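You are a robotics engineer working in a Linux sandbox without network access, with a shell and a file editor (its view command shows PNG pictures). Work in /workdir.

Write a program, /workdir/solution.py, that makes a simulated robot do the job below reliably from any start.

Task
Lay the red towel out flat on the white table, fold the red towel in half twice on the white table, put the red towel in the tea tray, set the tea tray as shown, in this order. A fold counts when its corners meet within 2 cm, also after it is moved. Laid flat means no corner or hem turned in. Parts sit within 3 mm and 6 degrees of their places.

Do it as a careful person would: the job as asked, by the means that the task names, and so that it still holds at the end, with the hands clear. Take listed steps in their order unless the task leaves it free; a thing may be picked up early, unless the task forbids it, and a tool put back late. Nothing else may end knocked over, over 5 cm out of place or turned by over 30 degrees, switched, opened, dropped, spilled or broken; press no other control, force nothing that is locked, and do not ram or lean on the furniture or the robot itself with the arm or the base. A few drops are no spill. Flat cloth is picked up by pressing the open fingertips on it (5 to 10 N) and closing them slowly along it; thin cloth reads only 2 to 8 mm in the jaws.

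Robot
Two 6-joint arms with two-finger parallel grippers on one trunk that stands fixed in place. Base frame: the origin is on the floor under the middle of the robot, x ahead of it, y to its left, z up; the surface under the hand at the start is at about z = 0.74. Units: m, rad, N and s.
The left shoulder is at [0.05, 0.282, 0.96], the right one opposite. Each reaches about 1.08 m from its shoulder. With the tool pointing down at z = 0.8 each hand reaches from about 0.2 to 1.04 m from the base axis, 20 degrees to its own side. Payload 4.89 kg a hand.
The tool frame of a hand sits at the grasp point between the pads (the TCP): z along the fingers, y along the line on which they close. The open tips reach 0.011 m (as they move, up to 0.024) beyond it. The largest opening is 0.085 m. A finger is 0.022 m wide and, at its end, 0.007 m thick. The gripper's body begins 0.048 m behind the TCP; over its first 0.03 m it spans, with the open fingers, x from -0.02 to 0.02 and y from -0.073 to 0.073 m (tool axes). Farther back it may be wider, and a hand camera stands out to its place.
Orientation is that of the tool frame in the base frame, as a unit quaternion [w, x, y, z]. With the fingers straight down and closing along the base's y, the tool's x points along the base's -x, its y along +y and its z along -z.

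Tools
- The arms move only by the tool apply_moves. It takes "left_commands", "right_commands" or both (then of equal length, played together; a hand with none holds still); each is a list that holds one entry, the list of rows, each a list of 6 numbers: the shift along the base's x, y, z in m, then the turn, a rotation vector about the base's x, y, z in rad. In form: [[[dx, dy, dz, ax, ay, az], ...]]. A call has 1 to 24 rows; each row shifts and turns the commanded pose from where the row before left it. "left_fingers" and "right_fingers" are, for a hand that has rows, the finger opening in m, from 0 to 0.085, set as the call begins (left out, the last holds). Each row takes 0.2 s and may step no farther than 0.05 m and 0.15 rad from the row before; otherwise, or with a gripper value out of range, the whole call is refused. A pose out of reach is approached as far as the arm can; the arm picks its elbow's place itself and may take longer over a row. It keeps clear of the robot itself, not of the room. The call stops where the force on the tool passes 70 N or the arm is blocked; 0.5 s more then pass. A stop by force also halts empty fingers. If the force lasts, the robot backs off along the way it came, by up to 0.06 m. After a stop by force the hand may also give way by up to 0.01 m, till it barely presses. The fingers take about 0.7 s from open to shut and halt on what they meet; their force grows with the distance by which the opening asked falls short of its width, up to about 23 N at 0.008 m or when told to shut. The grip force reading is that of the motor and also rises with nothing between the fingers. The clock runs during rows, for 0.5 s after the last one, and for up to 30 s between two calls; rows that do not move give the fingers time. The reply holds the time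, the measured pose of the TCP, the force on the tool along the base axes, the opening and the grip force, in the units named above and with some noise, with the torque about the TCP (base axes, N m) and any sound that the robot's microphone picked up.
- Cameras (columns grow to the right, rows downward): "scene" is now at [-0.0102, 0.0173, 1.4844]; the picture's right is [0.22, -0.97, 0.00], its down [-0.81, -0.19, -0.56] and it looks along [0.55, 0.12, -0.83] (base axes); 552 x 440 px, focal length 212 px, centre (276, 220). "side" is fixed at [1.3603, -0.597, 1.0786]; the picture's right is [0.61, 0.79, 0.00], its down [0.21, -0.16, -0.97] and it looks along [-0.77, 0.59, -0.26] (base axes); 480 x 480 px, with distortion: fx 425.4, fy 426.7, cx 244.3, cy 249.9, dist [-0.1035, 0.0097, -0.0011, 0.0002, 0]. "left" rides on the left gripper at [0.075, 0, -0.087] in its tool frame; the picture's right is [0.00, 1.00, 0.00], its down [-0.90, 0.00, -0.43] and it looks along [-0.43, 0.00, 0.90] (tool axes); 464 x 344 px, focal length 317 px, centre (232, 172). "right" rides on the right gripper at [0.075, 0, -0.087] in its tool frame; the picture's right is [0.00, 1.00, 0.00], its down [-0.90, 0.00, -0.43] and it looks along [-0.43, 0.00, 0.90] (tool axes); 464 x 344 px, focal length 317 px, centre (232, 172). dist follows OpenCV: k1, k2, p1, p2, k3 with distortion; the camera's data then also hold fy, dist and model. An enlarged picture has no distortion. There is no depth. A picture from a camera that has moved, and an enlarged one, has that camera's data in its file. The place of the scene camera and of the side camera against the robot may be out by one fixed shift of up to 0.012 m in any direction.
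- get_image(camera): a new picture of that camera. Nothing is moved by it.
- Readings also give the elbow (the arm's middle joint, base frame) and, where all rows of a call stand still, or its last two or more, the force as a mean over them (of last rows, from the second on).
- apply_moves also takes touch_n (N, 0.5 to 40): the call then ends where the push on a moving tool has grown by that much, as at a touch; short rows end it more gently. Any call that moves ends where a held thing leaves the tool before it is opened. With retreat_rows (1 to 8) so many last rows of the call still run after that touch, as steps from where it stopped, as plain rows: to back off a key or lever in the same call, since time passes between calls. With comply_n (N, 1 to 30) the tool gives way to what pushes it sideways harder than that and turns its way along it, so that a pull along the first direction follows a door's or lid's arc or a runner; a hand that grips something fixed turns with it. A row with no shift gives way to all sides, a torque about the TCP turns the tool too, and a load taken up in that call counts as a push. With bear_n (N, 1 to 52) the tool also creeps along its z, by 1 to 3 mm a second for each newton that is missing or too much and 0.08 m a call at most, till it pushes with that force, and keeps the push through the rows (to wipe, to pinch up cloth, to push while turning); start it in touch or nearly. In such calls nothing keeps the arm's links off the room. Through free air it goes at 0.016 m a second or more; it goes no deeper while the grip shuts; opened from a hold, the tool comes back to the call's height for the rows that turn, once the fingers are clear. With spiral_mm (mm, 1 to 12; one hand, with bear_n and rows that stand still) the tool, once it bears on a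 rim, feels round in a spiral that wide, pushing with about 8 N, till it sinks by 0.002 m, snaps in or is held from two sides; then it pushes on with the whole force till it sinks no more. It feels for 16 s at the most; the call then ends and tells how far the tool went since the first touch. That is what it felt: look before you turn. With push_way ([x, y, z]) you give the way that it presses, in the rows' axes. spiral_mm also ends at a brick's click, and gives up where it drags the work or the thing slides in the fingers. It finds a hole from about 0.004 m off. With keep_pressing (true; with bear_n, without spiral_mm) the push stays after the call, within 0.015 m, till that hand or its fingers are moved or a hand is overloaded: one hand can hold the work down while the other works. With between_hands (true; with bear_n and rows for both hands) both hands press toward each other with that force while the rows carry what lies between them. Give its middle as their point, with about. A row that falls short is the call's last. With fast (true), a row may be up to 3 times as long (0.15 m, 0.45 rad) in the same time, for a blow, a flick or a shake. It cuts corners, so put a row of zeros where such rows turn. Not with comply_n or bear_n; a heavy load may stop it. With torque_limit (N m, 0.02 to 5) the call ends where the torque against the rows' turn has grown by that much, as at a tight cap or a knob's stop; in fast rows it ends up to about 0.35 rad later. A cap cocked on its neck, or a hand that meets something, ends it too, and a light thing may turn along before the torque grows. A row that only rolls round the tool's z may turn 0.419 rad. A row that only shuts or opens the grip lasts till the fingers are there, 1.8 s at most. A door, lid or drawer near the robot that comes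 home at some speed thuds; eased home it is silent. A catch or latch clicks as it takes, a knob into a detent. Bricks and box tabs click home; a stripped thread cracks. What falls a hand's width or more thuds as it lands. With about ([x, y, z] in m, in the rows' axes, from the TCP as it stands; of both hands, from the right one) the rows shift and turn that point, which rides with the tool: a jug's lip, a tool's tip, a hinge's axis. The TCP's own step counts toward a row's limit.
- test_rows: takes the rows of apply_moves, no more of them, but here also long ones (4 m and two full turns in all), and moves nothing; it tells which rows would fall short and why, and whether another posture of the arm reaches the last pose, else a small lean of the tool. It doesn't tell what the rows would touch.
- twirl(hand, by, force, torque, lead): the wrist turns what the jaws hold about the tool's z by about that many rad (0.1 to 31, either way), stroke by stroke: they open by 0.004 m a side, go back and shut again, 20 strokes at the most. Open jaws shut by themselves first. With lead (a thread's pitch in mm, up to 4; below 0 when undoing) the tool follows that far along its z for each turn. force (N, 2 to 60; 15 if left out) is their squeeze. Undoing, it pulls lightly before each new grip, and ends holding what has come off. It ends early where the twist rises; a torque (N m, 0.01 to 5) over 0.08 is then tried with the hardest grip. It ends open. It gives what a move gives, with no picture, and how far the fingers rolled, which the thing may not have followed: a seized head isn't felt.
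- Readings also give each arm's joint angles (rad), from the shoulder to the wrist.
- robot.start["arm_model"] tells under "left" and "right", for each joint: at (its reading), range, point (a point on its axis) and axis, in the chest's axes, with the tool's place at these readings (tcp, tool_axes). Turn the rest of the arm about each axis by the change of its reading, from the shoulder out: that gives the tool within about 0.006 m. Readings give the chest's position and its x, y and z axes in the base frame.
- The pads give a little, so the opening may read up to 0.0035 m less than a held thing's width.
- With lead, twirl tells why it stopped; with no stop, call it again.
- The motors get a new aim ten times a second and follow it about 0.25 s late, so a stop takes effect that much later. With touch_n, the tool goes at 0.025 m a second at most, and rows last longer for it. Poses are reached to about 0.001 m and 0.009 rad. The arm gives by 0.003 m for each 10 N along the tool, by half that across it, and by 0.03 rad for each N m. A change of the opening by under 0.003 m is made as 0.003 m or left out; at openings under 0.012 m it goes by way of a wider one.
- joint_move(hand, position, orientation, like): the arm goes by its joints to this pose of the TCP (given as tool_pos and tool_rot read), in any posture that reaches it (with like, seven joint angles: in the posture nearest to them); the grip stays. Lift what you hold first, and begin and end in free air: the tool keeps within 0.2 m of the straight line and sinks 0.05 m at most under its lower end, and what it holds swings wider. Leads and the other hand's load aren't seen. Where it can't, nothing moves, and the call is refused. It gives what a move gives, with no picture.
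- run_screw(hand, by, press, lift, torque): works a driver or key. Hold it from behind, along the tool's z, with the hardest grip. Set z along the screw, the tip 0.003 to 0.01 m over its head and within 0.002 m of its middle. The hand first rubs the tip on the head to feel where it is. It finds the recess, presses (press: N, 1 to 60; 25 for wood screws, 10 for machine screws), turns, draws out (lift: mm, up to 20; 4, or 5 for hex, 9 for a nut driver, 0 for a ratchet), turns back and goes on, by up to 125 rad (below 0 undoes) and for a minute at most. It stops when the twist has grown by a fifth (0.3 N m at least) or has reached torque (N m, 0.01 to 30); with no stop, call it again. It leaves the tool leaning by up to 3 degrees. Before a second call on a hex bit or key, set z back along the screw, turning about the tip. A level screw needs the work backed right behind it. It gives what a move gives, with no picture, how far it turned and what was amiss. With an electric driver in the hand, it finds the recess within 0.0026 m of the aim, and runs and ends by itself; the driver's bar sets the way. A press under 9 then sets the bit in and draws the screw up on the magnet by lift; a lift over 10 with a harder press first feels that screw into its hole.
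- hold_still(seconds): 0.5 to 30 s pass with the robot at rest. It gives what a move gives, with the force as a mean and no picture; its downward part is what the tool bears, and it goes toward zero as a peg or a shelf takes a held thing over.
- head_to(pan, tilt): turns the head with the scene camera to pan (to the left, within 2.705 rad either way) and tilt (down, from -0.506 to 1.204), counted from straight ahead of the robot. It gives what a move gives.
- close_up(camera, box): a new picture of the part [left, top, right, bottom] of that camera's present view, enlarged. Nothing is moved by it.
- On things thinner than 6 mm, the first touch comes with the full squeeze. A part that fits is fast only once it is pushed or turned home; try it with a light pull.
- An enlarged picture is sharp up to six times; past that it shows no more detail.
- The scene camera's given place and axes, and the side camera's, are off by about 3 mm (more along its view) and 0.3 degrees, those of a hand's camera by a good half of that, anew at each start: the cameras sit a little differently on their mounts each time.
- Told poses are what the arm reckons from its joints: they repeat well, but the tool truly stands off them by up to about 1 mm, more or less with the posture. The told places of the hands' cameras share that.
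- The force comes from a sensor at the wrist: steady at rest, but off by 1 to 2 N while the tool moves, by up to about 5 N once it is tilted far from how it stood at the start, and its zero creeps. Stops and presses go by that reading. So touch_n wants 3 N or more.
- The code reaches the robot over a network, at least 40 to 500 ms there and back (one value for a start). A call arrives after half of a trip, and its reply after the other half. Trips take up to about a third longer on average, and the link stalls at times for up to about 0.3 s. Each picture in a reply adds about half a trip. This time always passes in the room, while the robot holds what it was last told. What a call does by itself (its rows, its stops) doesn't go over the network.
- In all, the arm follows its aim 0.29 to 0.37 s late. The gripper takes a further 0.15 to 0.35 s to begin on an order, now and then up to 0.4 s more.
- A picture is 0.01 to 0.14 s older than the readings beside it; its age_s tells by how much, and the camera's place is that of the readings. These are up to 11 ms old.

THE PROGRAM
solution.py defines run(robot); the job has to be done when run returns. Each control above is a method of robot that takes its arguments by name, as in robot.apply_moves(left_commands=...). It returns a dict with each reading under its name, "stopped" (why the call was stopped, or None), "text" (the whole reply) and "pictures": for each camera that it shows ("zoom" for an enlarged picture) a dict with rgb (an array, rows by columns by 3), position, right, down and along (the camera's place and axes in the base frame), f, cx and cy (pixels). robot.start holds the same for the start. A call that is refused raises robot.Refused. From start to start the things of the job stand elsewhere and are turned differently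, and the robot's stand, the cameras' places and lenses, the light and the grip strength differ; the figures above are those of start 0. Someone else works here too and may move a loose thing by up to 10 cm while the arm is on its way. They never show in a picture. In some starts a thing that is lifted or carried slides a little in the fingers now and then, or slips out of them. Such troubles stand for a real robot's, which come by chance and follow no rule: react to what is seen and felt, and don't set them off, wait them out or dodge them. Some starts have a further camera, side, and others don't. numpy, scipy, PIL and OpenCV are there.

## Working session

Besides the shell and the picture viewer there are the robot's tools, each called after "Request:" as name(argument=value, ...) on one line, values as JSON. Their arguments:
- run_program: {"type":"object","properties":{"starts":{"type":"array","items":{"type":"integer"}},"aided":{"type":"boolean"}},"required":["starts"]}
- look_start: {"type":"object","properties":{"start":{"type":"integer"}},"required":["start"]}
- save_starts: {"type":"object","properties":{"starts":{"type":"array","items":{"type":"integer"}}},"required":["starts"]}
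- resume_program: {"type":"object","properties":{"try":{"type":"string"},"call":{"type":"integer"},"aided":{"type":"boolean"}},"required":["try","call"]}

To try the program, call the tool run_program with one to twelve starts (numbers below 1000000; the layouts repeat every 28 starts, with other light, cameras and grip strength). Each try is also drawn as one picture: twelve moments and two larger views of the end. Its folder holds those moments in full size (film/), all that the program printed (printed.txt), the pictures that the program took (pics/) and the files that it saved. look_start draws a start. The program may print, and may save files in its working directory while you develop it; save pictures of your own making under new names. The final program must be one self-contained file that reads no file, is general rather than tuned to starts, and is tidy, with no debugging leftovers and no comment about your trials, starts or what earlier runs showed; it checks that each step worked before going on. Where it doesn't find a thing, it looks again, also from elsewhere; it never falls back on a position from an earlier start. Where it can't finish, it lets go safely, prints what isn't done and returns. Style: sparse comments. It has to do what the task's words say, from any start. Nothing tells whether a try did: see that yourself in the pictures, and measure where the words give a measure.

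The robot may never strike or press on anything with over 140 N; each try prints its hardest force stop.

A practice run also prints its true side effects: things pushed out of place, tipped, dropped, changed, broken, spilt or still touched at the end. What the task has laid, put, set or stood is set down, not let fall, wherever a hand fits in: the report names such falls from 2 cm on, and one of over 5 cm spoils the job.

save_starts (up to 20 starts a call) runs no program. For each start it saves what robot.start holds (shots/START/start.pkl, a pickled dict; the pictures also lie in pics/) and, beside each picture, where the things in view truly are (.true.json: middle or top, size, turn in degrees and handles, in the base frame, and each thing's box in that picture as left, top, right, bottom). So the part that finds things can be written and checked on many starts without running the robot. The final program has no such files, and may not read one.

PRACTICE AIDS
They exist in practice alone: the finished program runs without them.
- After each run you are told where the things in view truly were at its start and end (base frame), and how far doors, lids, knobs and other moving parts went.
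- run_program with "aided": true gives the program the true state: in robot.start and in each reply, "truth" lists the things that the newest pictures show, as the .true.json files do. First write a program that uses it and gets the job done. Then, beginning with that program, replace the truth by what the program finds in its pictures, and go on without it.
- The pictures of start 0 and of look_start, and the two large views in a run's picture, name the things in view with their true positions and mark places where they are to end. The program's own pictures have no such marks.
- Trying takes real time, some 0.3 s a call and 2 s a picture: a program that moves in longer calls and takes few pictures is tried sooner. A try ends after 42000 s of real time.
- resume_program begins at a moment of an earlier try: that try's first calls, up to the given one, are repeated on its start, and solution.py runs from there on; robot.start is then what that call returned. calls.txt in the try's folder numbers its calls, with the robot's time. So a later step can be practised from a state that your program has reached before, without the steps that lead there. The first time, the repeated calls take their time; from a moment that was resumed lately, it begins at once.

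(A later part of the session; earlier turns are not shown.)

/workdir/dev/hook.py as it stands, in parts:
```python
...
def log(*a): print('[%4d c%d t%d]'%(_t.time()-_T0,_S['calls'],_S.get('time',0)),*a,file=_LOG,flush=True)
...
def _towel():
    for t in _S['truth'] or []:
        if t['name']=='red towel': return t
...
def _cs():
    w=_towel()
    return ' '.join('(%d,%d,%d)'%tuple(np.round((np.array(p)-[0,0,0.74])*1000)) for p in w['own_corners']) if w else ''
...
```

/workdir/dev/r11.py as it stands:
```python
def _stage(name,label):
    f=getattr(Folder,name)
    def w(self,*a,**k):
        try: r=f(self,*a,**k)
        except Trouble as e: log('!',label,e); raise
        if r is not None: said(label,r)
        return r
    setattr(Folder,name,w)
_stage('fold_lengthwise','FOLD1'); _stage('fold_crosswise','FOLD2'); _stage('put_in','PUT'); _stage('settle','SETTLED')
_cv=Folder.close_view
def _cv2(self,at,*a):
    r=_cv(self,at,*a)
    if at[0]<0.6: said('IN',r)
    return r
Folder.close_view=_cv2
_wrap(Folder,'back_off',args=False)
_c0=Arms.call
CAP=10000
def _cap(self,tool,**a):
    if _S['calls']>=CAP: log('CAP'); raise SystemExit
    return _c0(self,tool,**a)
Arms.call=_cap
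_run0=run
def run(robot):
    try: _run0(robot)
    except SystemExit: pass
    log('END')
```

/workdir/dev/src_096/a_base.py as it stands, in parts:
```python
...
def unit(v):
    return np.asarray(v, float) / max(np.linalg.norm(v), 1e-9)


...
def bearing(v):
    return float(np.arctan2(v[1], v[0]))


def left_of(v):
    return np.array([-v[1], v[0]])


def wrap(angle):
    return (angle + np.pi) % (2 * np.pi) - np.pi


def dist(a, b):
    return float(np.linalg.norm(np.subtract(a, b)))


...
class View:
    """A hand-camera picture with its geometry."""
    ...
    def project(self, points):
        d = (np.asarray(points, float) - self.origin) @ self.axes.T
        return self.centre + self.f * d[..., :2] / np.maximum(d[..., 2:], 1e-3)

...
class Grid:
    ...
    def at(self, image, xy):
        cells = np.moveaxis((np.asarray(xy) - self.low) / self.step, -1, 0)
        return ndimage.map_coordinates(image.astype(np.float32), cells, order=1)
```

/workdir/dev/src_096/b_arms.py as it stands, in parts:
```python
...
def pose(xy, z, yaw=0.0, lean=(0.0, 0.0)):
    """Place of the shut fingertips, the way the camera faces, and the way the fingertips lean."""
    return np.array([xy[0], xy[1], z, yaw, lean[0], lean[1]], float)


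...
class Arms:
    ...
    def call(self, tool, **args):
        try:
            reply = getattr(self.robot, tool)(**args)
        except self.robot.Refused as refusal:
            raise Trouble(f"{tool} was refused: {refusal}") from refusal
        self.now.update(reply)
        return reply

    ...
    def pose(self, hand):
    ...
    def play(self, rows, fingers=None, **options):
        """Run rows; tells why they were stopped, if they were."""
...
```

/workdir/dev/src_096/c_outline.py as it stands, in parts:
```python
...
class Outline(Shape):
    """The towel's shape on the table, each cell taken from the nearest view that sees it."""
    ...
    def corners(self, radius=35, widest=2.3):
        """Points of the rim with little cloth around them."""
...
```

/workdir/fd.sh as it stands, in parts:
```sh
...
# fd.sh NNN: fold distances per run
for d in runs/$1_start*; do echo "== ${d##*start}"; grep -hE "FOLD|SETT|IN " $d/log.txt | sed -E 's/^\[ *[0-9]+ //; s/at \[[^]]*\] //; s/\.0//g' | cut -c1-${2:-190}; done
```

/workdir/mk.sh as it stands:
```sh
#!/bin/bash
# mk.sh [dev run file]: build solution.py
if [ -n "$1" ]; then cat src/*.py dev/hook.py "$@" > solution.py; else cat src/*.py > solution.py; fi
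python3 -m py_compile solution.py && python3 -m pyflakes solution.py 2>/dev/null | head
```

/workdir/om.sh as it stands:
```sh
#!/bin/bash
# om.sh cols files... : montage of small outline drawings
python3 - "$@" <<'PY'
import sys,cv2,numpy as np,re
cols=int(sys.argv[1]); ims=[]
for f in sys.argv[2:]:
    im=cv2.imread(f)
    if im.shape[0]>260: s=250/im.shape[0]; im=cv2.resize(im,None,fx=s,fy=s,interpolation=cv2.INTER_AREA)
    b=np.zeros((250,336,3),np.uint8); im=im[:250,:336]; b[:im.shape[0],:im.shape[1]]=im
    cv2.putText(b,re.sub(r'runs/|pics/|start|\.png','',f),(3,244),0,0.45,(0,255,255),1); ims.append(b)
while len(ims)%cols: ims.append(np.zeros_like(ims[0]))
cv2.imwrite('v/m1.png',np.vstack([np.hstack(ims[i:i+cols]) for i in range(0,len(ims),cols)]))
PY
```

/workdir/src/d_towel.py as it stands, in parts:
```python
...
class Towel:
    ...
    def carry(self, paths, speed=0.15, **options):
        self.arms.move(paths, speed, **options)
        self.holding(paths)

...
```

View /workdir/v/m1.png

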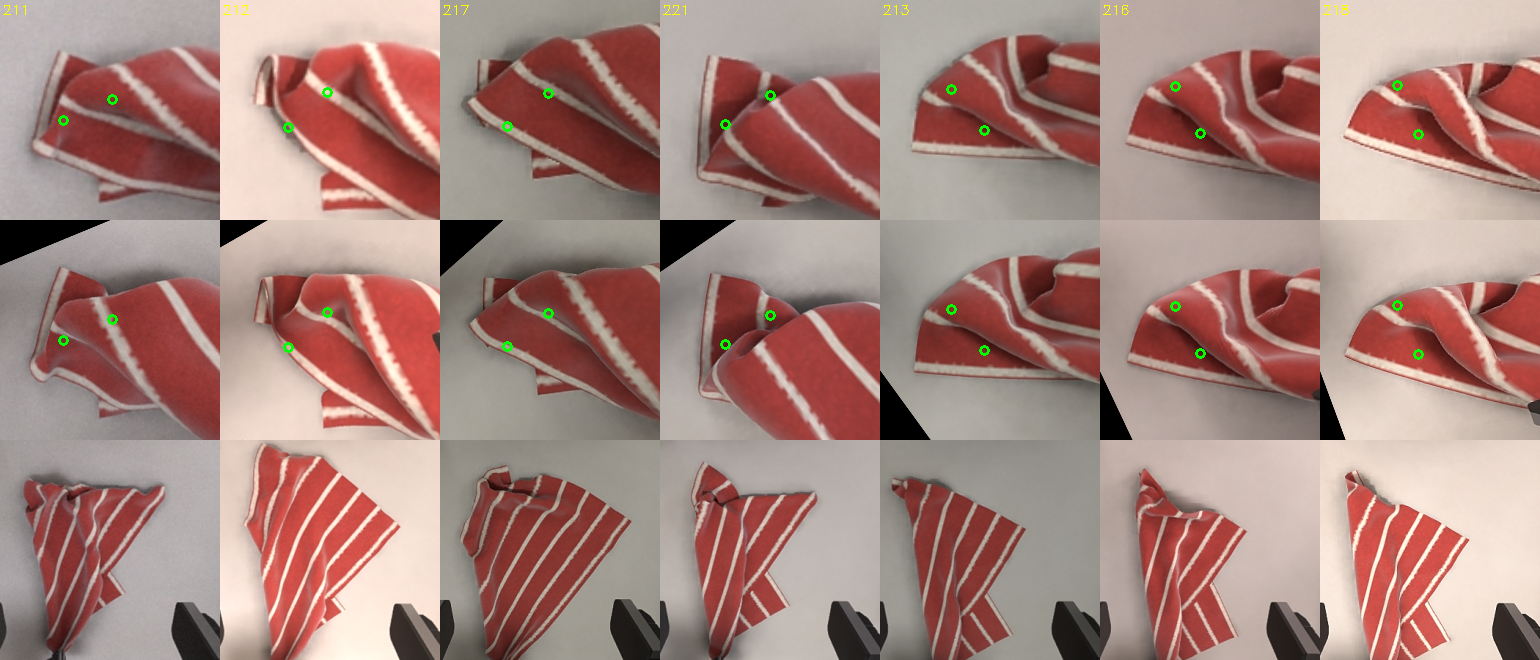

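```bash
cd /workdir && cat > dev/x.py <<'E'
import os
N=int(os.getcwd().split('start')[-1])
def sz(t,name):
    a=t.arms; p=a.pose('right')
    v=View(a.call('get_image',camera='scene')['pictures']['scene']); c=np.array(_towel()['own_corners']); u=v.project(c[1:2]+[0,0,0.08])[0]
    log('HANG',name,_cs(),'db %d da %d'%(1000*dist(c[1],c[3]),1000*dist(c[0],c[3])))
    r=a.call('close_up',camera='scene',box=[int(u[0]-35),int(u[1]-35),int(u[0]+35),int(u[1]+35)])
    _S['n']+=1; cv2.imwrite('z_%03d_%s.png'%(_S['n'],name),cv2.resize(np.asarray(r['pictures']['zoom']['rgb'])[...,::-1],(250,250),interpolation=cv2.INTER_AREA))
_ho=Towel.hang_out
def _ho2(self,*a):
    r=_ho(self,*a); sz(self,'hang')
    self.arms.play({'right':[[0,0,s*0.1,0,0,0] for s in (1,-1)*3]+[[0]*6]*2},fast=True); log(self.arms.now['text'][:100]); sz(self,'shakez')
    self.arms.play({'right':[[0,s*0.08,0,0,0,0] for s in (1,-1)*3]+[[0]*6]*4},fast=True); sz(self,'shakey')
    for k in (1,2,3,4):
        self.carry({'right':r[k]},0.18); sz(self,'p%d'%k)
    raise SystemExit
Towel.hang_out=_ho2
CAP=60
E
./mk.sh dev/r11.py dev/x.py
```

```text
(no output)
```

Request:
run_program(starts=[211,212,217,221,218], aided=true)

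```text
start 211: the program ran to its end; ended at 47 s after 31 calls; force stops 0; side effects: tt towel is still touched; picture: runs/100_start211/film.png
truly, at the start (base frame, m): red towel middle [0.93, -0.049, 0.768], its own corners [[0.955, -0.044, 0.741], [1.036, -0.049, 0.741], [0.87, -0.022, 0.755], [0.772, -0.105, 0.743]], 17% lying open; white table top [0.87, 0.085, 0.74], turned 0.0 degrees; tea tray top [0.395, -0.138, 0.744], turned 0.0 degrees; glass holder middle [0.244, 0.095, 0.755], turned 1.0 degrees; gold-rimmed tea glass middle [0.28, 0.195, 0.78], turned -160.0 degrees; glass holder middle [0.362, 0.095, 0.755], turned -7.0 degrees; gold-rimmed tea glass middle [0.37, 0.183, 0.78], turned -26.0 degrees; glass holder middle [0.439, 0.097, 0.755], turned -12.0 degrees; gold-rimmed tea glass middle [0.492, 0.19, 0.78], turned 51.0 degrees; sugar shaker middle [0.514, 0.102, 0.772], turned -5.0 degrees; tea tray middle [0.395, -0.095, 0.752], turned 0.0 degrees; tea tray leaflet middle [0.44, 0.344, 0.873], turned 0.0 degrees; hex nut middle [0.64, 0.543, 0.809], turned 90.0 degrees; fixings tray middle [0.66, 0.57, 0.82], turned 90.0 degrees; upholstery button middle [0.52, 0.5, 0.806], turned 90.0 degrees; hex nut middle [0.641, 0.582, 0.809], turned 91.0 degrees
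truly, at the end (base frame, m): red towel middle [0.784, -0.154, 0.817], its own corners [[0.754, -0.04, 0.741], [0.881, 0.015, 0.748], [0.718, -0.32, 0.754], [0.751, -0.296, 0.977]], 23% lying open; white table top [0.87, 0.085, 0.74], turned 0.0 degrees; tea tray top [0.395, -0.138, 0.744], turned 0.0 degrees; glass holder middle [0.244, 0.095, 0.755], turned 1.0 degrees; gold-rimmed tea glass middle [0.28, 0.195, 0.78], turned -160.0 degrees; glass holder middle [0.362, 0.095, 0.755], turned -7.0 degrees; gold-rimmed tea glass middle [0.37, 0.183, 0.78], turned -26.0 degrees; glass holder middle [0.439, 0.097, 0.755], turned -12.0 degrees; gold-rimmed tea glass middle [0.492, 0.19, 0.78], turned 51.0 degrees; sugar shaker middle [0.514, 0.102, 0.772], turned -5.0 degrees; tea tray leaflet middle [0.44, 0.344, 0.873], turned 0.0 degrees; upholstery button middle [0.52, 0.5, 0.806], turned 90.0 degrees; hex nut middle [0.64, 0.543, 0.809], turned 90.0 degrees; upholstery button middle [0.52, 0.545, 0.806], turned 90.0 degrees; button press ram middle [0.36, 0.55, 0.896], slid to 0.0 (shut 0.0, open 0.042); fixings tray middle [0.66, 0.57, 0.82], turned 90.0 degrees
truly, parts that move: button press ram slides from 0 (shut) to 42 (open) mm: 0 at the start, 0 to 0 on the way, 0 at the end

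start 212: the program ran to its end; ended at 35 s after 31 calls; force stops 0; side effects: tt towel is still touched; picture: runs/100_start212/film.png
truly, at the start (base frame, m): red towel middle [0.93, -0.049, 0.768], its own corners [[0.955, -0.044, 0.741], [1.036, -0.049, 0.741], [0.87, -0.022, 0.755], [0.772, -0.105, 0.743]], 17% lying open; white table top [0.87, 0.085, 0.74], turned 0.0 degrees; tea tray top [0.395, -0.138, 0.744], turned 0.0 degrees; glass holder middle [0.347, 0.111, 0.755], turned -88.0 degrees; gold-rimmed tea glass middle [0.256, 0.119, 0.78], turned 77.0 degrees; glass holder middle [0.444, 0.107, 0.755], turned 107.0 degrees; gold-rimmed tea glass middle [0.365, 0.206, 0.78], turned -4.0 degrees; glass holder middle [0.552, 0.2, 0.755], turned 160.0 degrees; gold-rimmed tea glass middle [0.446, 0.199, 0.78], turned -6.0 degrees; sugar shaker middle [0.528, 0.112, 0.772], turned -17.0 degrees; tea tray leaflet middle [0.44, 0.344, 0.873], turned 0.0 degrees; tea tray middle [0.395, -0.095, 0.752], turned 0.0 degrees; button press ram middle [0.36, 0.55, 0.896], slid to 0.0 (shut 0.0, open 0.042); fixings tray middle [0.66, 0.57, 0.82], turned 90.0 degrees; upholstery button middle [0.52, 0.59, 0.806], turned 90.0 degrees; button press lever middle [0.375, 0.582, 1.125], turned to -0.0 degrees (shut 0.0, open 80.0)
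truly, at the end (base frame, m): red towel middle [0.777, -0.146, 0.821], its own corners [[0.764, -0.103, 0.741], [0.797, 0.09, 0.741], [0.694, -0.296, 0.755], [0.756, -0.303, 0.984]], 24% lying open; white table top [0.87, 0.085, 0.74], turned 0.0 degrees; tea tray top [0.395, -0.138, 0.744], turned 0.0 degrees; glass holder middle [0.347, 0.111, 0.755], turned -88.0 degrees; gold-rimmed tea glass middle [0.256, 0.119, 0.78], turned 77.0 degrees; glass holder middle [0.444, 0.107, 0.755], turned 107.0 degrees; gold-rimmed tea glass middle [0.365, 0.206, 0.78], turned -4.0 degrees; glass holder middle [0.552, 0.2, 0.755], turned 160.0 degrees; gold-rimmed tea glass middle [0.446, 0.199, 0.78], turned -6.0 degrees; sugar shaker middle [0.528, 0.112, 0.772], turned -17.0 degrees; tea tray leaflet middle [0.44, 0.344, 0.873], turned 0.0 degrees; button press lever middle [0.375, 0.582, 1.125], turned to -0.0 degrees (shut 0.0, open 80.0); button press ram middle [0.36, 0.55, 0.896], slid to 0.0 (shut 0.0, open 0.042); fixings tray middle [0.66, 0.57, 0.82], turned 90.0 degrees; hex nut middle [0.641, 0.582, 0.809], turned 91.0 degrees; hex nut middle [0.685, 0.58, 0.809], turned 92.0 degrees
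truly, parts that move: button press ram slides from 0 (shut) to 42 (open) mm: 0 at the start, 0 to 0 on the way, 0 at the end; button press lever turns from 0 (shut) to 80 (open) degrees: -0 at the start, -0 to -0 on the way, -0 at the end

start 217: the program ran to its end; ended at 36 s after 31 calls; force stops 0; side effects: tt towel is still touched; picture: runs/100_start217/film.png
truly, at the start (base frame, m): red towel middle [0.93, -0.049, 0.768], its own corners [[0.955, -0.044, 0.741], [1.036, -0.049, 0.741], [0.87, -0.022, 0.755], [0.772, -0.105, 0.743]], 17% lying open; white table top [0.87, 0.085, 0.74], turned 0.0 degrees; tea tray top [0.395, -0.138, 0.744], turned 0.0 degrees; glass holder middle [0.256, 0.102, 0.755], turned 150.0 degrees; gold-rimmed tea glass middle [0.294, 0.191, 0.78], turned -2.0 degrees; glass holder middle [0.354, 0.097, 0.755], turned -174.0 degrees; gold-rimmed tea glass middle [0.366, 0.175, 0.78], turned 15.0 degrees; glass holder middle [0.433, 0.098, 0.755], turned 5.0 degrees; gold-rimmed tea glass middle [0.451, 0.185, 0.78], turned 31.0 degrees; sugar shaker middle [0.54, 0.175, 0.772], turned 125.0 degrees; tea tray leaflet middle [0.45, 0.332, 0.873], turned 0.0 degrees; upholstery button middle [0.52, 0.5, 0.806], turned 90.0 degrees; button press lever middle [0.375, 0.582, 1.125], turned to -0.0 degrees (shut 0.0, open 80.0); button press ram middle [0.36, 0.55, 0.896], slid to 0.0 (shut 0.0, open 0.042); upholstery button middle [0.52, 0.545, 0.806], turned 90.0 degrees; upholstery button middle [0.52, 0.59, 0.806], turned 90.0 degrees
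truly, at the end (base frame, m): red towel middle [0.796, -0.159, 0.814], its own corners [[0.772, -0.032, 0.762], [0.84, -0.002, 0.744], [0.736, -0.311, 0.751], [0.746, -0.294, 0.975]], 22% lying open; white table top [0.87, 0.085, 0.74], turned 0.0 degrees; tea tray top [0.395, -0.138, 0.744], turned 0.0 degrees; glass holder middle [0.256, 0.102, 0.755], turned 150.0 degrees; gold-rimmed tea glass middle [0.294, 0.191, 0.78], turned -2.0 degrees; glass holder middle [0.354, 0.097, 0.755], turned -174.0 degrees; gold-rimmed tea glass middle [0.366, 0.175, 0.78], turned 15.0 degrees; glass holder middle [0.433, 0.098, 0.755], turned 5.0 degrees; gold-rimmed tea glass middle [0.451, 0.185, 0.78], turned 31.0 degrees; sugar shaker middle [0.54, 0.175, 0.772], turned 125.0 degrees; tea tray leaflet middle [0.45, 0.332, 0.873], turned 0.0 degrees; button press lever middle [0.375, 0.582, 1.125], turned to -0.0 degrees (shut 0.0, open 80.0); upholstery button middle [0.52, 0.5, 0.806], turned 90.0 degrees; upholstery button middle [0.52, 0.545, 0.806], turned 90.0 degrees; button press ram middle [0.36, 0.55, 0.896], slid to 0.0 (shut 0.0, open 0.042); fixings tray middle [0.66, 0.57, 0.82], turned 90.0 degrees
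truly, parts that move: button press lever turns from 0 (shut) to 80 (open) degrees: -0 at the start, -0 to -0 on the way, -0 at the end; button press ram slides from 0 (shut) to 42 (open) mm: 0 at the start, 0 to 0 on the way, 0 at the end

start 221: the program ran to its end; ended at 36 s after 31 calls; force stops 0; side effects: tt towel is still touched; picture: runs/100_start221/film.png
truly, at the start (base frame, m): red towel middle [0.93, -0.049, 0.768], its own corners [[0.955, -0.044, 0.741], [1.036, -0.049, 0.741], [0.87, -0.022, 0.755], [0.772, -0.105, 0.743]], 17% lying open; white table top [0.87, 0.085, 0.74], turned 0.0 degrees; tea tray top [0.395, -0.138, 0.744], turned 0.0 degrees; glass holder middle [0.276, 0.1, 0.755], turned -98.0 degrees; gold-rimmed tea glass middle [0.275, 0.182, 0.78], turned 151.0 degrees; glass holder middle [0.375, 0.094, 0.755], turned 5.0 degrees; gold-rimmed tea glass middle [0.369, 0.188, 0.78], turned -82.0 degrees; glass holder middle [0.492, 0.096, 0.755], turned -11.0 degrees; gold-rimmed tea glass middle [0.456, 0.189, 0.78], turned 13.0 degrees; sugar shaker middle [0.539, 0.18, 0.772], turned -68.0 degrees; tea tray leaflet middle [0.468, 0.341, 0.873], turned 0.0 degrees; tea tray middle [0.395, -0.095, 0.752], turned 0.0 degrees; upholstery button middle [0.52, 0.5, 0.806], turned 90.0 degrees; button press lever middle [0.375, 0.582, 1.125], turned to -0.0 degrees (shut 0.0, open 80.0); button press ram middle [0.36, 0.55, 0.896], slid to 0.0 (shut 0.0, open 0.042); upholstery button middle [0.52, 0.545, 0.806], turned 90.0 degrees
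truly, at the end (base frame, m): red towel middle [0.777, -0.147, 0.819], its own corners [[0.775, -0.103, 0.741], [0.777, 0.09, 0.741], [0.696, -0.309, 0.757], [0.759, -0.3, 0.983]], 26% lying open; white table top [0.87, 0.085, 0.74], turned 0.0 degrees; tea tray top [0.395, -0.138, 0.744], turned 0.0 degrees; glass holder middle [0.276, 0.1, 0.755], turned -98.0 degrees; gold-rimmed tea glass middle [0.275, 0.182, 0.78], turned 151.0 degrees; glass holder middle [0.375, 0.094, 0.755], turned 5.0 degrees; gold-rimmed tea glass middle [0.369, 0.188, 0.78], turned -82.0 degrees; glass holder middle [0.492, 0.096, 0.755], turned -11.0 degrees; gold-rimmed tea glass middle [0.456, 0.189, 0.78], turned 13.0 degrees; sugar shaker middle [0.539, 0.18, 0.772], turned -68.0 degrees; tea tray leaflet middle [0.468, 0.341, 0.873], turned 0.0 degrees; button press lever middle [0.375, 0.582, 1.125], turned to -0.0 degrees (shut 0.0, open 80.0); upholstery button middle [0.52, 0.5, 0.806], turned 90.0 degrees; hex nut middle [0.64, 0.543, 0.809], turned 90.0 degrees; upholstery button middle [0.52, 0.545, 0.806], turned 90.0 degrees; button press ram middle [0.36, 0.55, 0.896], slid to 0.0 (shut 0.0, open 0.042)
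truly, parts that move: button press lever turns from 0 (shut) to 80 (open) degrees: -0 at the start, -0 to -0 on the way, -0 at the end; button press ram slides from 0 (shut) to 42 (open) mm: 0 at the start, 0 to 0 on the way, 0 at the end

start 218: the program ran to its end; ended at 37 s after 31 calls; force stops 0; side effects: tt towel is still touched; picture: runs/100_start218/film.png
truly, at the start (base frame, m): red towel middle [0.93, -0.049, 0.768], its own corners [[0.955, -0.044, 0.741], [1.036, -0.049, 0.741], [0.87, -0.022, 0.755], [0.772, -0.105, 0.743]], 17% lying open; white table top [0.87, 0.085, 0.74], turned 0.0 degrees; tea tray top [0.395, -0.138, 0.744], turned 0.0 degrees; glass holder middle [0.264, 0.103, 0.755], turned -176.0 degrees; gold-rimmed tea glass middle [0.271, 0.193, 0.78], turned 71.0 degrees; glass holder middle [0.343, 0.105, 0.755], turned -116.0 degrees; gold-rimmed tea glass middle [0.366, 0.184, 0.78], turned 11.0 degrees; glass holder middle [0.437, 0.134, 0.755], turned 6.0 degrees; gold-rimmed tea glass middle [0.509, 0.191, 0.78], turned -180.0 degrees; sugar shaker middle [0.537, 0.097, 0.772], turned 6.0 degrees; tea tray leaflet middle [0.44, 0.344, 0.873], turned 0.0 degrees; upholstery button middle [0.52, 0.545, 0.806], turned 90.0 degrees; fixings tray middle [0.66, 0.57, 0.82], turned 90.0 degrees; hex nut middle [0.641, 0.582, 0.809], turned 92.0 degrees; hex nut middle [0.684, 0.58, 0.809], turned 92.0 degrees; upholstery button middle [0.52, 0.59, 0.806], turned 90.0 degrees
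truly, at the end (base frame, m): red towel middle [0.778, -0.153, 0.817], its own corners [[0.762, -0.1, 0.741], [0.784, 0.083, 0.741], [0.697, -0.294, 0.755], [0.763, -0.298, 0.995]], 26% lying open; white table top [0.87, 0.085, 0.74], turned 0.0 degrees; tea tray top [0.395, -0.138, 0.744], turned 0.0 degrees; glass holder middle [0.264, 0.103, 0.755], turned -176.0 degrees; gold-rimmed tea glass middle [0.271, 0.193, 0.78], turned 71.0 degrees; glass holder middle [0.343, 0.105, 0.755], turned -116.0 degrees; gold-rimmed tea glass middle [0.366, 0.184, 0.78], turned 11.0 degrees; glass holder middle [0.437, 0.134, 0.755], turned 6.0 degrees; gold-rimmed tea glass middle [0.509, 0.191, 0.78], turned -180.0 degrees; sugar shaker middle [0.537, 0.097, 0.772], turned 6.0 degrees; tea tray leaflet middle [0.44, 0.344, 0.873], turned 0.0 degrees; button press lever middle [0.375, 0.582, 1.125], turned to -0.0 degrees (shut 0.0, open 80.0); upholstery button middle [0.52, 0.545, 0.806], turned 90.0 degrees; button press ram middle [0.36, 0.55, 0.896], slid to 0.0 (shut 0.0, open 0.042); fixings tray middle [0.66, 0.57, 0.82], turned 90.0 degrees; hex nut middle [0.641, 0.582, 0.809], turned 92.0 degrees
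truly, parts that move: button press lever turns from 0 (shut) to 80 (open) degrees: -0 at the start, -0 to -0 on the way, -0 at the end; button press ram slides from 0 (shut) to 42 (open) mm: 0 at the start, 0 to 0 on the way, 0 at the end
```

```bash
cd /workdir && for d in runs/100*; do echo $d; grep -h HANG $d/log.txt | sed 's/.*HANG//'; done; python3 - <<'E'
import glob,cv2,numpy as np
rows=[np.hstack([cv2.resize(cv2.imread(f),(180,180),interpolation=cv2.INTER_AREA) for f in sorted(glob.glob(d+'/z_*'))]) for d in sorted(glob.glob('runs/100_*'))]
cv2.imwrite('v/m1.png',np.vstack(rows))
E
```

```text
runs/100_start211
 hang (821,183,151) (899,132,71) (789,121,306) (827,127,511) db 445 da 364
 shakez (824,170,181) (892,123,102) (794,116,337) (826,125,543) db 445 da 364
 shakey (820,172,181) (893,124,102) (793,118,338) (825,129,543) db 446 da 364
 p1 (817,167,113) (892,117,33) (793,108,269) (825,118,475) db 447 da 365
 p2 (798,66,58) (905,37,1) (776,-2,213) (801,0,428) db 441 da 375
 p3 (759,-33,1) (887,12,8) (768,-214,121) (778,-169,338) db 391 da 363
 p4 (754,-40,1) (881,15,8) (720,-321,14) (751,-296,237) db 407 da 348
runs/100_start212
 hang (819,131,157) (873,191,75) (865,106,304) (838,115,519) db 451 da 362
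 shakez (795,153,193) (860,205,109) (862,101,338) (838,115,553) db 453 da 364
 shakey (800,148,191) (856,216,109) (864,106,338) (837,118,553) db 455 da 365
 p1 (800,118,122) (856,198,39) (864,94,271) (835,105,485) db 456 da 364
 p2 (775,-21,67) (805,83,1) (835,-34,221) (810,-9,434) db 442 da 368
 p3 (766,-95,1) (810,101,1) (739,-179,117) (783,-176,345) db 442 da 353
 p4 (764,-103,1) (797,90,1) (694,-316,17) (756,-303,244) db 463 da 314
runs/100_start217
 hang (830,164,147) (885,105,68) (792,115,305) (825,126,514) db 450 da 368
 shakez (817,172,180) (889,121,100) (788,115,338) (824,126,546) db 450 da 368
 shakey (819,178,180) (889,123,99) (789,120,336) (823,130,545) db 450 da 368
 p1 (821,153,112) (889,94,33) (787,103,270) (822,119,478) db 450 da 367
 p2 (796,40,56) (845,-8,2) (772,-17,217) (801,1,430) db 430 da 376
 p3 (772,-18,4) (840,-1,4) (759,-211,118) (772,-168,336) db 377 da 364
 p4 (772,-32,22) (840,-2,4) (743,-311,12) (746,-294,235) db 384 da 338
runs/100_start218
 hang (804,118,155) (856,191,69) (873,96,307) (835,122,556) db 492 da 402
 shakez (803,121,187) (842,218,104) (877,115,338) (835,122,589) db 494 da 403
 shakey (805,127,186) (850,220,104) (877,117,338) (833,126,588) db 493 da 402
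 p1 (799,106,119) (842,192,34) (873,101,271) (835,114,521) db 493 da 403
 p2 (779,-3,62) (800,86,1) (850,-7,219) (820,-1,465) db 472 da 405
 p3 (764,-101,1) (792,93,1) (753,-201,117) (788,-170,355) db 441 da 361
 p4 (763,-100,1) (786,85,1) (696,-305,15) (763,-299,254) db 460 da 321
runs/100_start221
 hang (797,115,156) (878,188,72) (806,87,304) (845,109,541) db 476 da 388
 shakez (791,133,191) (855,208,108) (813,84,340) (846,109,577) db 479 da 390
 shakey (795,131,189) (856,214,107) (811,83,340) (845,112,576) db 480 da 390
 p1 (799,106,120) (848,197,36) (812,69,272) (846,102,506) db 479 da 388
 p2 (790,-33,66) (786,85,1) (799,-44,219) (824,-10,452) db 462 da 388
 p3 (782,-98,1) (787,105,1) (746,-222,123) (788,-174,350) db 446 da 357
 p4 (778,-102,1) (778,92,1) (714,-300,14) (759,-300,243) db 461 da 313
```

View /workdir/v/m1.png

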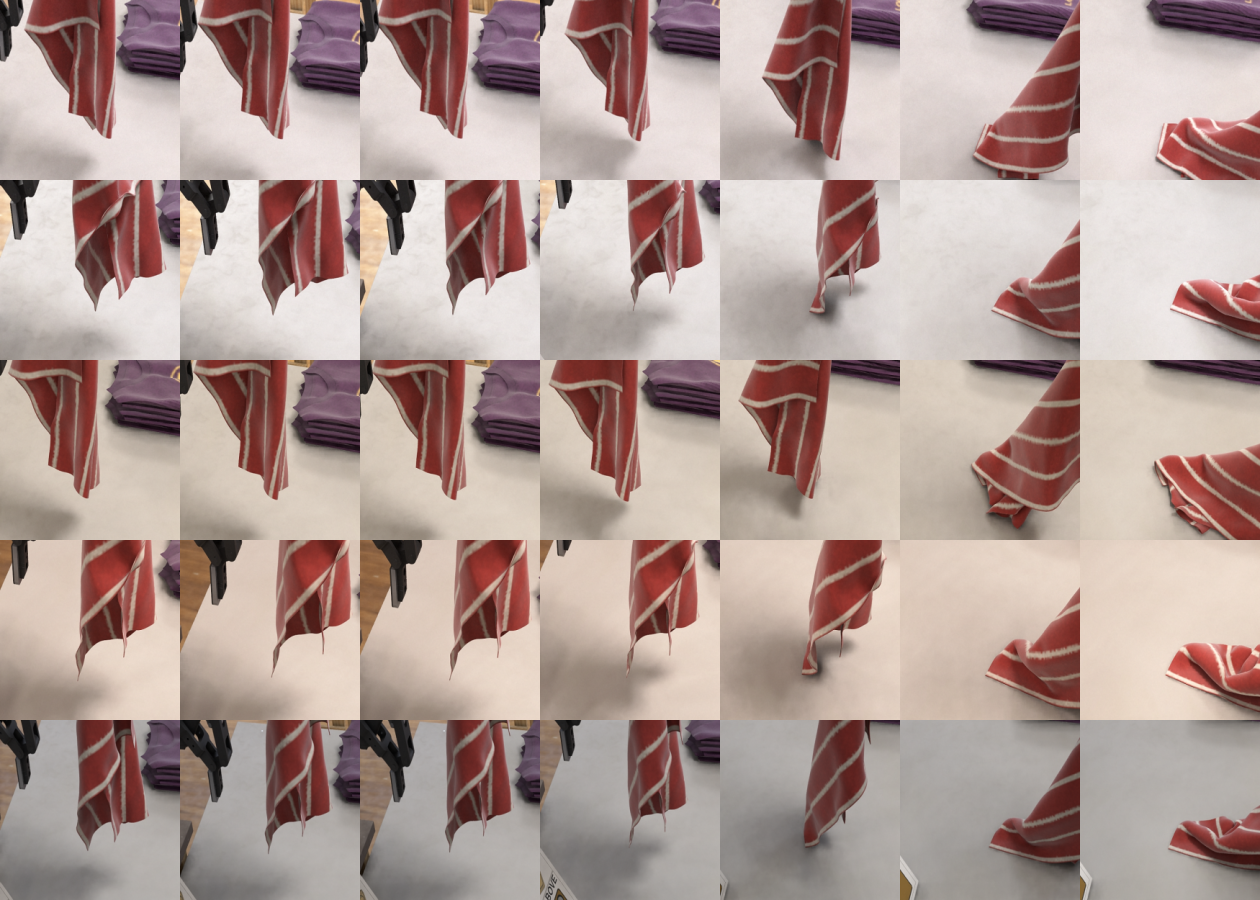

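```bash
cd /workdir && cat > dev/tl.py <<'E'
import sys,glob,re,json,cv2,numpy as np
exec(''.join(open(f).read() for f in sorted(glob.glob('src/[a-d]*.py'))))
def load(f):
    c=json.load(open(f[:-3]+'json')); c['rgb']=cv2.imread(f)[...,::-1]; return View(c)
out=[]
for d in sorted(sum((glob.glob('runs/%s'%a) for a in sys.argv[1:]),[])):
    t=open(d+'/log.txt').read()
    m=re.search(r'left_view .*?TRUE (\[\[.*?\]\])',t); g=re.search(r'< stretch ([\d.]+)',t)
    if not m or not g or 'fell short' in t[:m.start()]: continue
    c=np.array(eval(m[1])); y0=eval(re.search(r'TRUE (\[\[.*?\]\])',t)[1])[0][1]
    mid=-0.0315+y0+0.044; hand=np.array([0.742,mid-0.239]); w=unit((0.2,1))
    sh=Outline([load(sorted(glob.glob(d+'/pics/*_left.png'))[1])])
    cs=[k for k in sh.corners(widest=2.7) if k.at[1]>hand[1]+0.15]
    k=max(cs,key=lambda k:dist(k.at,hand)-0.04*k.angle)
    out.append((dist(k.at,hand),'%s b along %d aside %d | seen %d aside %d ang %d in %.2f err %d| gap %d'%(d[5:],1000*(c[1,:2]-hand)@w,1000*(c[1,:2]-hand)@left_of(w),1000*dist(k.at,hand),1000*(k.at-hand)@left_of(w),np.degrees(k.angle),wrap(bearing(k.inward)-bearing(hand-k.at)),1000*dist(k.at,c[1,:2]),1000*float(g[1]))))
for _,o in sorted(out): print(o)
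E
python3 dev/tl.py '096*' '097*' '098*' '099*'
```

```text
097_start198 b along 238 aside 9 | seen 234 aside 86 ang 89 in 0.47 err 79| gap 326
096_start200 b along 240 aside -56 | seen 249 aside -61 ang 102 in 0.82 err 5| gap 392
096_start198 b along 248 aside -42 | seen 252 aside -42 ang 98 in 0.56 err 0| gap 451
097_start207 b along 251 aside -8 | seen 252 aside 77 ang 97 in 0.12 err 87| gap 333
096_start199 b along 257 aside -31 | seen 255 aside -27 ang 102 in 0.70 err 4| gap 383
096_start201 b along 254 aside -41 | seen 256 aside -43 ang 97 in 0.05 err 2| gap 400
096_start210 b along 252 aside -63 | seen 257 aside -64 ang 100 in -0.01 err 3| gap 454
097_start209 b along 256 aside 45 | seen 258 aside 121 ang 77 in 0.26 err 81| gap 371
096_start207 b along 250 aside -91 | seen 265 aside -106 ang 91 in -0.53 err 16| gap 356
097_start206 b along 264 aside 6 | seen 270 aside 100 ang 92 in 0.22 err 94| gap 372
096_start206 b along 271 aside -44 | seen 272 aside -48 ang 96 in 0.61 err 5| gap 408
098_start201 b along 271 aside -44 | seen 273 aside -45 ang 97 in 0.57 err 2| gap 385
097_start200 b along 257 aside 26 | seen 273 aside 87 ang 106 in 0.25 err 60| gap 368
096_start203 b along 268 aside -55 | seen 274 aside -55 ang 98 in 0.68 err 0| gap 400
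096_start202 b along 268 aside -68 | seen 275 aside -68 ang 97 in 0.24 err 1| gap 452
096_start208 b along 276 aside -57 | seen 280 aside -60 ang 104 in 0.35 err 3| gap 430
097_start201 b along 277 aside 3 | seen 281 aside 93 ang 97 in 0.56 err 91| gap 378
099_start211 b along 280 aside -83 | seen 290 aside -83 ang 93 in -0.69 err 2| gap 342
097_start203 b along 284 aside 14 | seen 290 aside 102 ang 101 in 0.19 err 89| gap 364
099_start221 b along 287 aside -86 | seen 299 aside -85 ang 96 in -0.49 err 1| gap 364
096_start204 b along 285 aside -83 | seen 302 aside -99 ang 92 in -0.47 err 16| gap 370
099_start212 b along 293 aside -67 | seen 309 aside -113 ang 111 in -0.48 err 46| gap 395
099_start217 b along 299 aside -71 | seen 309 aside -71 ang 96 in -0.41 err 2| gap 386
099_start220 b along 326 aside -23 | seen 325 aside -24 ang 90 in 0.45 err 2| gap 451
098_start203 b along 324 aside -72 | seen 331 aside -71 ang 96 in -0.04 err 0| gap 452
099_start214 b along 331 aside -50 | seen 332 aside -50 ang 97 in 0.14 err 3| gap 453
098_start198 b along 324 aside -84 | seen 335 aside -85 ang 89 in -0.07 err 1| gap 452
098_start207 b along 338 aside -65 | seen 339 aside -68 ang 97 in 0.05 err 6| gap 452
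096_start209 b along 340 aside -34 | seen 339 aside -34 ang 92 in 0.37 err 3| gap 451
098_start202 b along 340 aside -39 | seen 344 aside -39 ang 91 in 0.20 err 1| gap 439
099_start219 b along 339 aside -61 | seen 344 aside -63 ang 94 in 0.01 err 2| gap 452
097_start204 b along 340 aside 64 | seen 349 aside 64 ang 89 in 0.62 err 2| gap 451
098_start200 b along 339 aside 80 | seen 349 aside 77 ang 92 in 0.87 err 3| gap 438
099_start216 b along 351 aside 43 | seen 353 aside 43 ang 91 in 0.52 err 1| gap 432
098_start209 b along 356 aside 29 | seen 355 aside 29 ang 92 in 0.60 err 2| gap 452
099_start215 b along 354 aside 50 | seen 357 aside 52 ang 92 in 0.69 err 2| gap 443
098_start206 b along 360 aside 37 | seen 359 aside 35 ang 90 in 0.51 err 3| gap 452
098_start199 b along 362 aside 1 | seen 359 aside 4 ang 92 in 0.42 err 4| gap 451
099_start222 b along 356 aside 41 | seen 359 aside 39 ang 92 in 0.60 err 2| gap 452
098_start193 b along 360 aside 2 | seen 360 aside 4 ang 91 in 0.44 err 2| gap 452
099_start213 b along 353 aside 64 | seen 361 aside 64 ang 95 in 0.65 err 2| gap 437
097_start208 b along 358 aside 55 | seen 362 aside 56 ang 93 in 0.50 err 0| gap 453
098_start197 b along 362 aside 34 | seen 363 aside 32 ang 94 in 0.47 err 2| gap 442
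098_start196 b along 364 aside 15 | seen 366 aside 20 ang 93 in 0.44 err 4| gap 452
099_start218 b along 366 aside 14 | seen 369 aside 14 ang 91 in 0.52 err 1| gap 451
```

```bash
cd /workdir && grep -E "ST |LAY|brush|pinch|stretch|left_view|best_hem" runs/099_start220/log.txt | sed -E 's/^\[ *[0-9]+ //' | cut -c1-200 | head -50; ls runs/099_start220/o_* | head -30 | tr '\n' ' '; ./om.sh 4 $(ls runs/099_start220/o_* | sed -n '4,19p')
```

```text
c6 t8] > pinch {r:[0.799, -0.126, 0.742, -0.092, -0.0, 0.0]} 0.042 8
c10 t17] < pinch [right] w 0.0852 0.0023 
c14 t30] < left_view O(0.394)  TRUE [[0.759, -0.192, 0.742], [0.829, -0.005, 0.741], [0.735, -0.391, 0.782], [0.764, -0.333, 0.981]] sides [199, 399, 209, 277] top 1.024 open 0.26
c16 t33] > pinch {l:[0.843, -0.069, 0.742, -1.372, 0.02, -0.098]} 0.048 8
c20 t46] < pinch [left] w 0.0023 0.0023 
c22 t54] < stretch 0.4516 w 0.0023 0.0023 
c26 t64] < left_view O(0.494)  TRUE [[0.935, -0.043, 0.741], [0.697, 0.126, 0.741], [0.9, -0.25, 0.741], [0.746, -0.37, 0.742]] sides [291, 427, 195, 377] top 0.786 open 0.49
c26 t64] < best_hem {l:C(0.934,-0.045 in-3.07 a92 s-1), r:C(0.730,-0.381 in1.57 a0 s1)}  
c26 t64] LAY far
c28 t68] > pinch {l:[0.898, -0.038, 0.742, -2.541, 0.371, 0.254]} 0.042 8
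c32 t76] < pinch [left] w 0.0023 0.0023 
c34 t83] < stretch 0.3799 w 0.0023 0.0023 
c43 t102] ST [262, 405, 286, 452] [6, 3, 4, 28] in [0, 1, 0, 5] z [1, 1, 1, 1] d [265, 412, 271, 436] b
c43 t102] < best_hem {l:C(0.738,0.128 in-0.54 a133 s1), r:C(0.760,-0.301 in0.95 a94 s-1)}  
c43 t102] LAY over
c46 t105] > pinch {l:[0.773, 0.118, 0.742, -1.326, -0.06, 0.243], r:[0.787, -0.276, 0.742, 1.769, 0.0, -0.0]} 0.042 8
c50 t119] < pinch [left, right] w 0.0023 0.0029 
c52 t125] < stretch 0.3956 w 0.0023 0.0029 
c61 t148] ST [277, 444, 250, 447] [4, 2, 4, 2] in [0, 2, 4, 0] z [1, 3, 3, 1] d [244, 441, 222, 450] G
c61 t148] < best_hem {l:C(0.772,0.168 in-0.88 a87 s1), r:C(0.741,-0.276 in0.65 a99 s-1)}  
c61 t148] LAY near
c64 t152] > pinch {l:[0.801, 0.147, 0.742, -1.682, 0.039, 0.348], r:[0.773, -0.259, 0.742, 1.481, -0.0, -0.0]} 0.042 8
c68 t165] < pinch [left, right] w 0.0023 0.0023 
c70 t170] < stretch 0.4071 w 0.0023 0.0023 
c84 t197] ST [320, 451, 290, 440] [4, 4, 9, 3] in [0, 0, 2, 0] z [1, 1, 15, 1] d [314, 446, 285, 449] G
c84 t197] < best_hem {l:C(0.696,0.132 in-0.84 a83 s1), r:C(0.683,-0.312 in0.80 a93 s-1)}  
c84 t197] LAY over
c87 t200] > pinch {l:[0.725, 0.111, 0.742, -1.649, 0.019, 0.249], r:[0.713, -0.291, 0.742, 1.595, 0.0, -0.0]} 0.042 8
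c91 t213] < pinch [left, right] w 0.0032 0.0029 
c93 t218] < stretch 0.403 w 0.0032 0.0029 
c102 t237] ST [281, 442, 239, 451] [4, 2, 6, 18] in [0, 0, 0, 3] z [1, 2, 3, 1] d [251, 450, 189, 436] b
c102 t237] > brush O(0.856) 3
c112 t256] ST [279, 442, 241, 454] [3, 2, 6, 18] in [0, 0, 0, 3] z [1, 2, 3, 1] d [251, 450, 190, 440] b
c112 t256] < best_hem {l:C(0.766,0.155 in-0.55 a127 s1), r:C(0.736,-0.275 in0.68 a101 s-1)}  
c112 t256] LAY over
c115 t260] > pinch {l:[0.801, 0.146, 0.742, -1.349, -0.077, 0.341], r:[0.769, -0.259, 0.742, 1.494, -0.0, -0.0]} 0.042 8
c119 t273] < pinch [left, right] w 0.0029 0.0023 
c121 t278] < stretch 0.4039 w 0.0032 0.0023 
c130 t297] ST [268, 443, 254, 451] [4, 2, 13, 1] in [0, 0, 9, 0] z [1, 3, 12, 6] d [230, 438, 229, 455] G
c130 t297] < best_hem {l:C(0.767,0.163 in-0.80 a87 s1), r:C(0.747,-0.287 in0.76 a92 s-1)}  
c130 t297] LAY near
c133 t300] > pinch {l:[0.797, 0.144, 0.742, -1.585, 0.005, 0.35], r:[0.778, -0.268, 0.742, 1.553, -0.0, -0.0]} 0.042 8
c137 t313] < pinch [left, right] w 0.0029 0.0029 
c139 t318] < stretch 0.4113 w 0.0029 0.0029 
c153 t345] ST [316, 447, 305, 454] [2, 2, 8, 3] in [0, 0, 1, 0] z [1, 1, 15, 4] d [315, 445, 303, 457] G
c153 t345] > brush O(1.038) 2
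c163 t364] ST [315, 449, 307, 451] [1, 1, 7, 2] in [0, 0, 2, 0] z [1, 1, 14, 4] d [313, 445, 306, 456] FLAT
c165 t373] > pinch {l:[0.868, 0.15, 0.742, 1.552, 0.0, 0.35], r:[0.861, -0.256, 0.742, -1.589, 0.0, 0.0]} 0.042 8
c169 t383] < pinch [left, right] w 0.0023 0.0023 
runs/099_start220/o_001_1.png runs/099_start220/o_002_1.png runs/099_start220/o_003_2.png runs/099_start220/o_004_1.png runs/099_start220/o_005_2.png runs/099_start220/o_006_1.png runs/099_start220/o_007_2.png runs/099_start220/o_008_1.png runs/099_start220/o_009_3.png runs/099_start220/o_010_4.png runs/099_start220/o_011_4.png runs/099_start220/o_012_1.png runs/099_start220/o_013_3.png runs/099_start220/o_014_4.png runs/099_start220/o_015_4.png runs/099_start220/o_016_1.png runs/099_start220/o_017_3.png runs/099_start220/o_018_4.png runs/099_start220/o_019_4.png runs/099_start220/o_020_1.png runs/099_start220/o_021_3.png runs/099_start220/o_022_1.png runs/099_start220/o_023_3.png runs/099_start220/o_024_4.png runs/099_start220/o_025_4.png runs/099_start220/o_026_1.png runs/099_start220/o_027_3.png runs/099_start220/o_028_4.png runs/099_start220/o_029_4.png runs/099_start220/o_030_1.png 
```

View /workdir/v/m1.png

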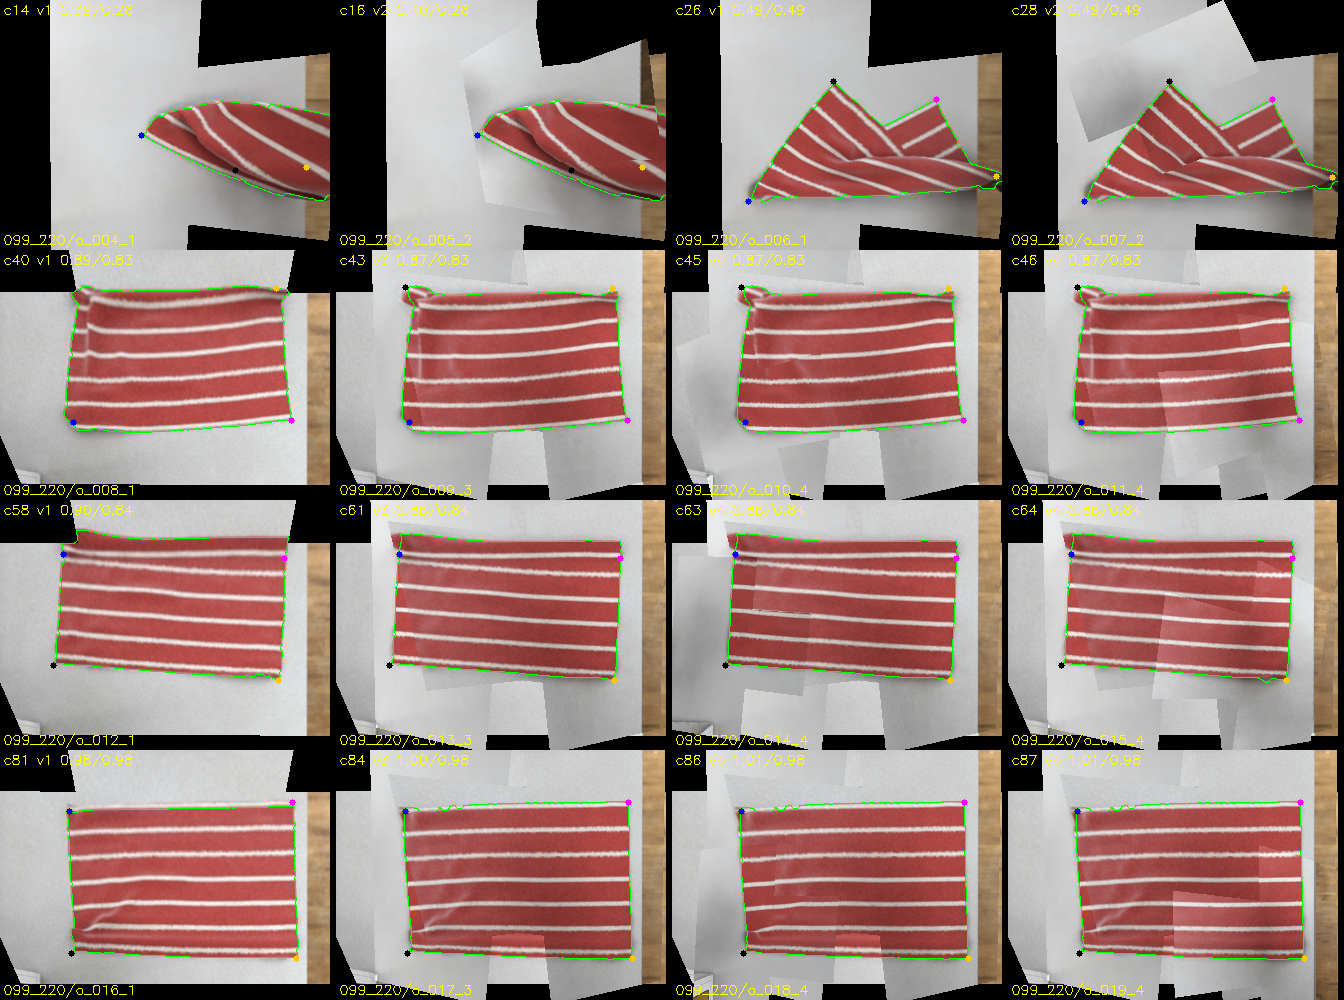

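```bash
cd /workdir && sed -n 28,37p runs/099_start220/calls.txt | cut -c1-330; grep -n "stop" runs/099_start220/log.txt | head; python3 - <<'E'
import glob,re
import numpy as np
F=[]
for d in sorted(glob.glob('runs/0[89]*_start*')):
    try: t=open(d+'/log.txt').read()
    except: continue
    for m in re.finditer(r'LAY (far|near|over)\n(?:.*\n)*?.*< stretch ([\d.]+) w ([\d.]+) ([\d.]+)\n(?:.*\n)*?.*< survey O\(([\d.]+)\).*sides (\[.*?\])',t):
        F.append((m[1],int(float(m[2])*1000),m[3],m[4],m[5],m[6],d[5:]))
for k in ('far','near'):
    print(k,sorted(f[1] for f in F if f[0]==k))
    for f in sorted(F,key=lambda f:f[1]):
        if f[0]==k and f[1]<402: print('  ',f)
E
```

```text
28 68.3 s get_image
29 71.0 s apply_moves
30 73.2 s apply_moves
31 75.5 s apply_moves
32 76.6 s apply_moves
33 80.5 s apply_moves
34 83.3 s apply_moves
35 85.7 s apply_moves
36 90.5 s apply_moves
37 92.2 s apply_moves
far []
near []
```

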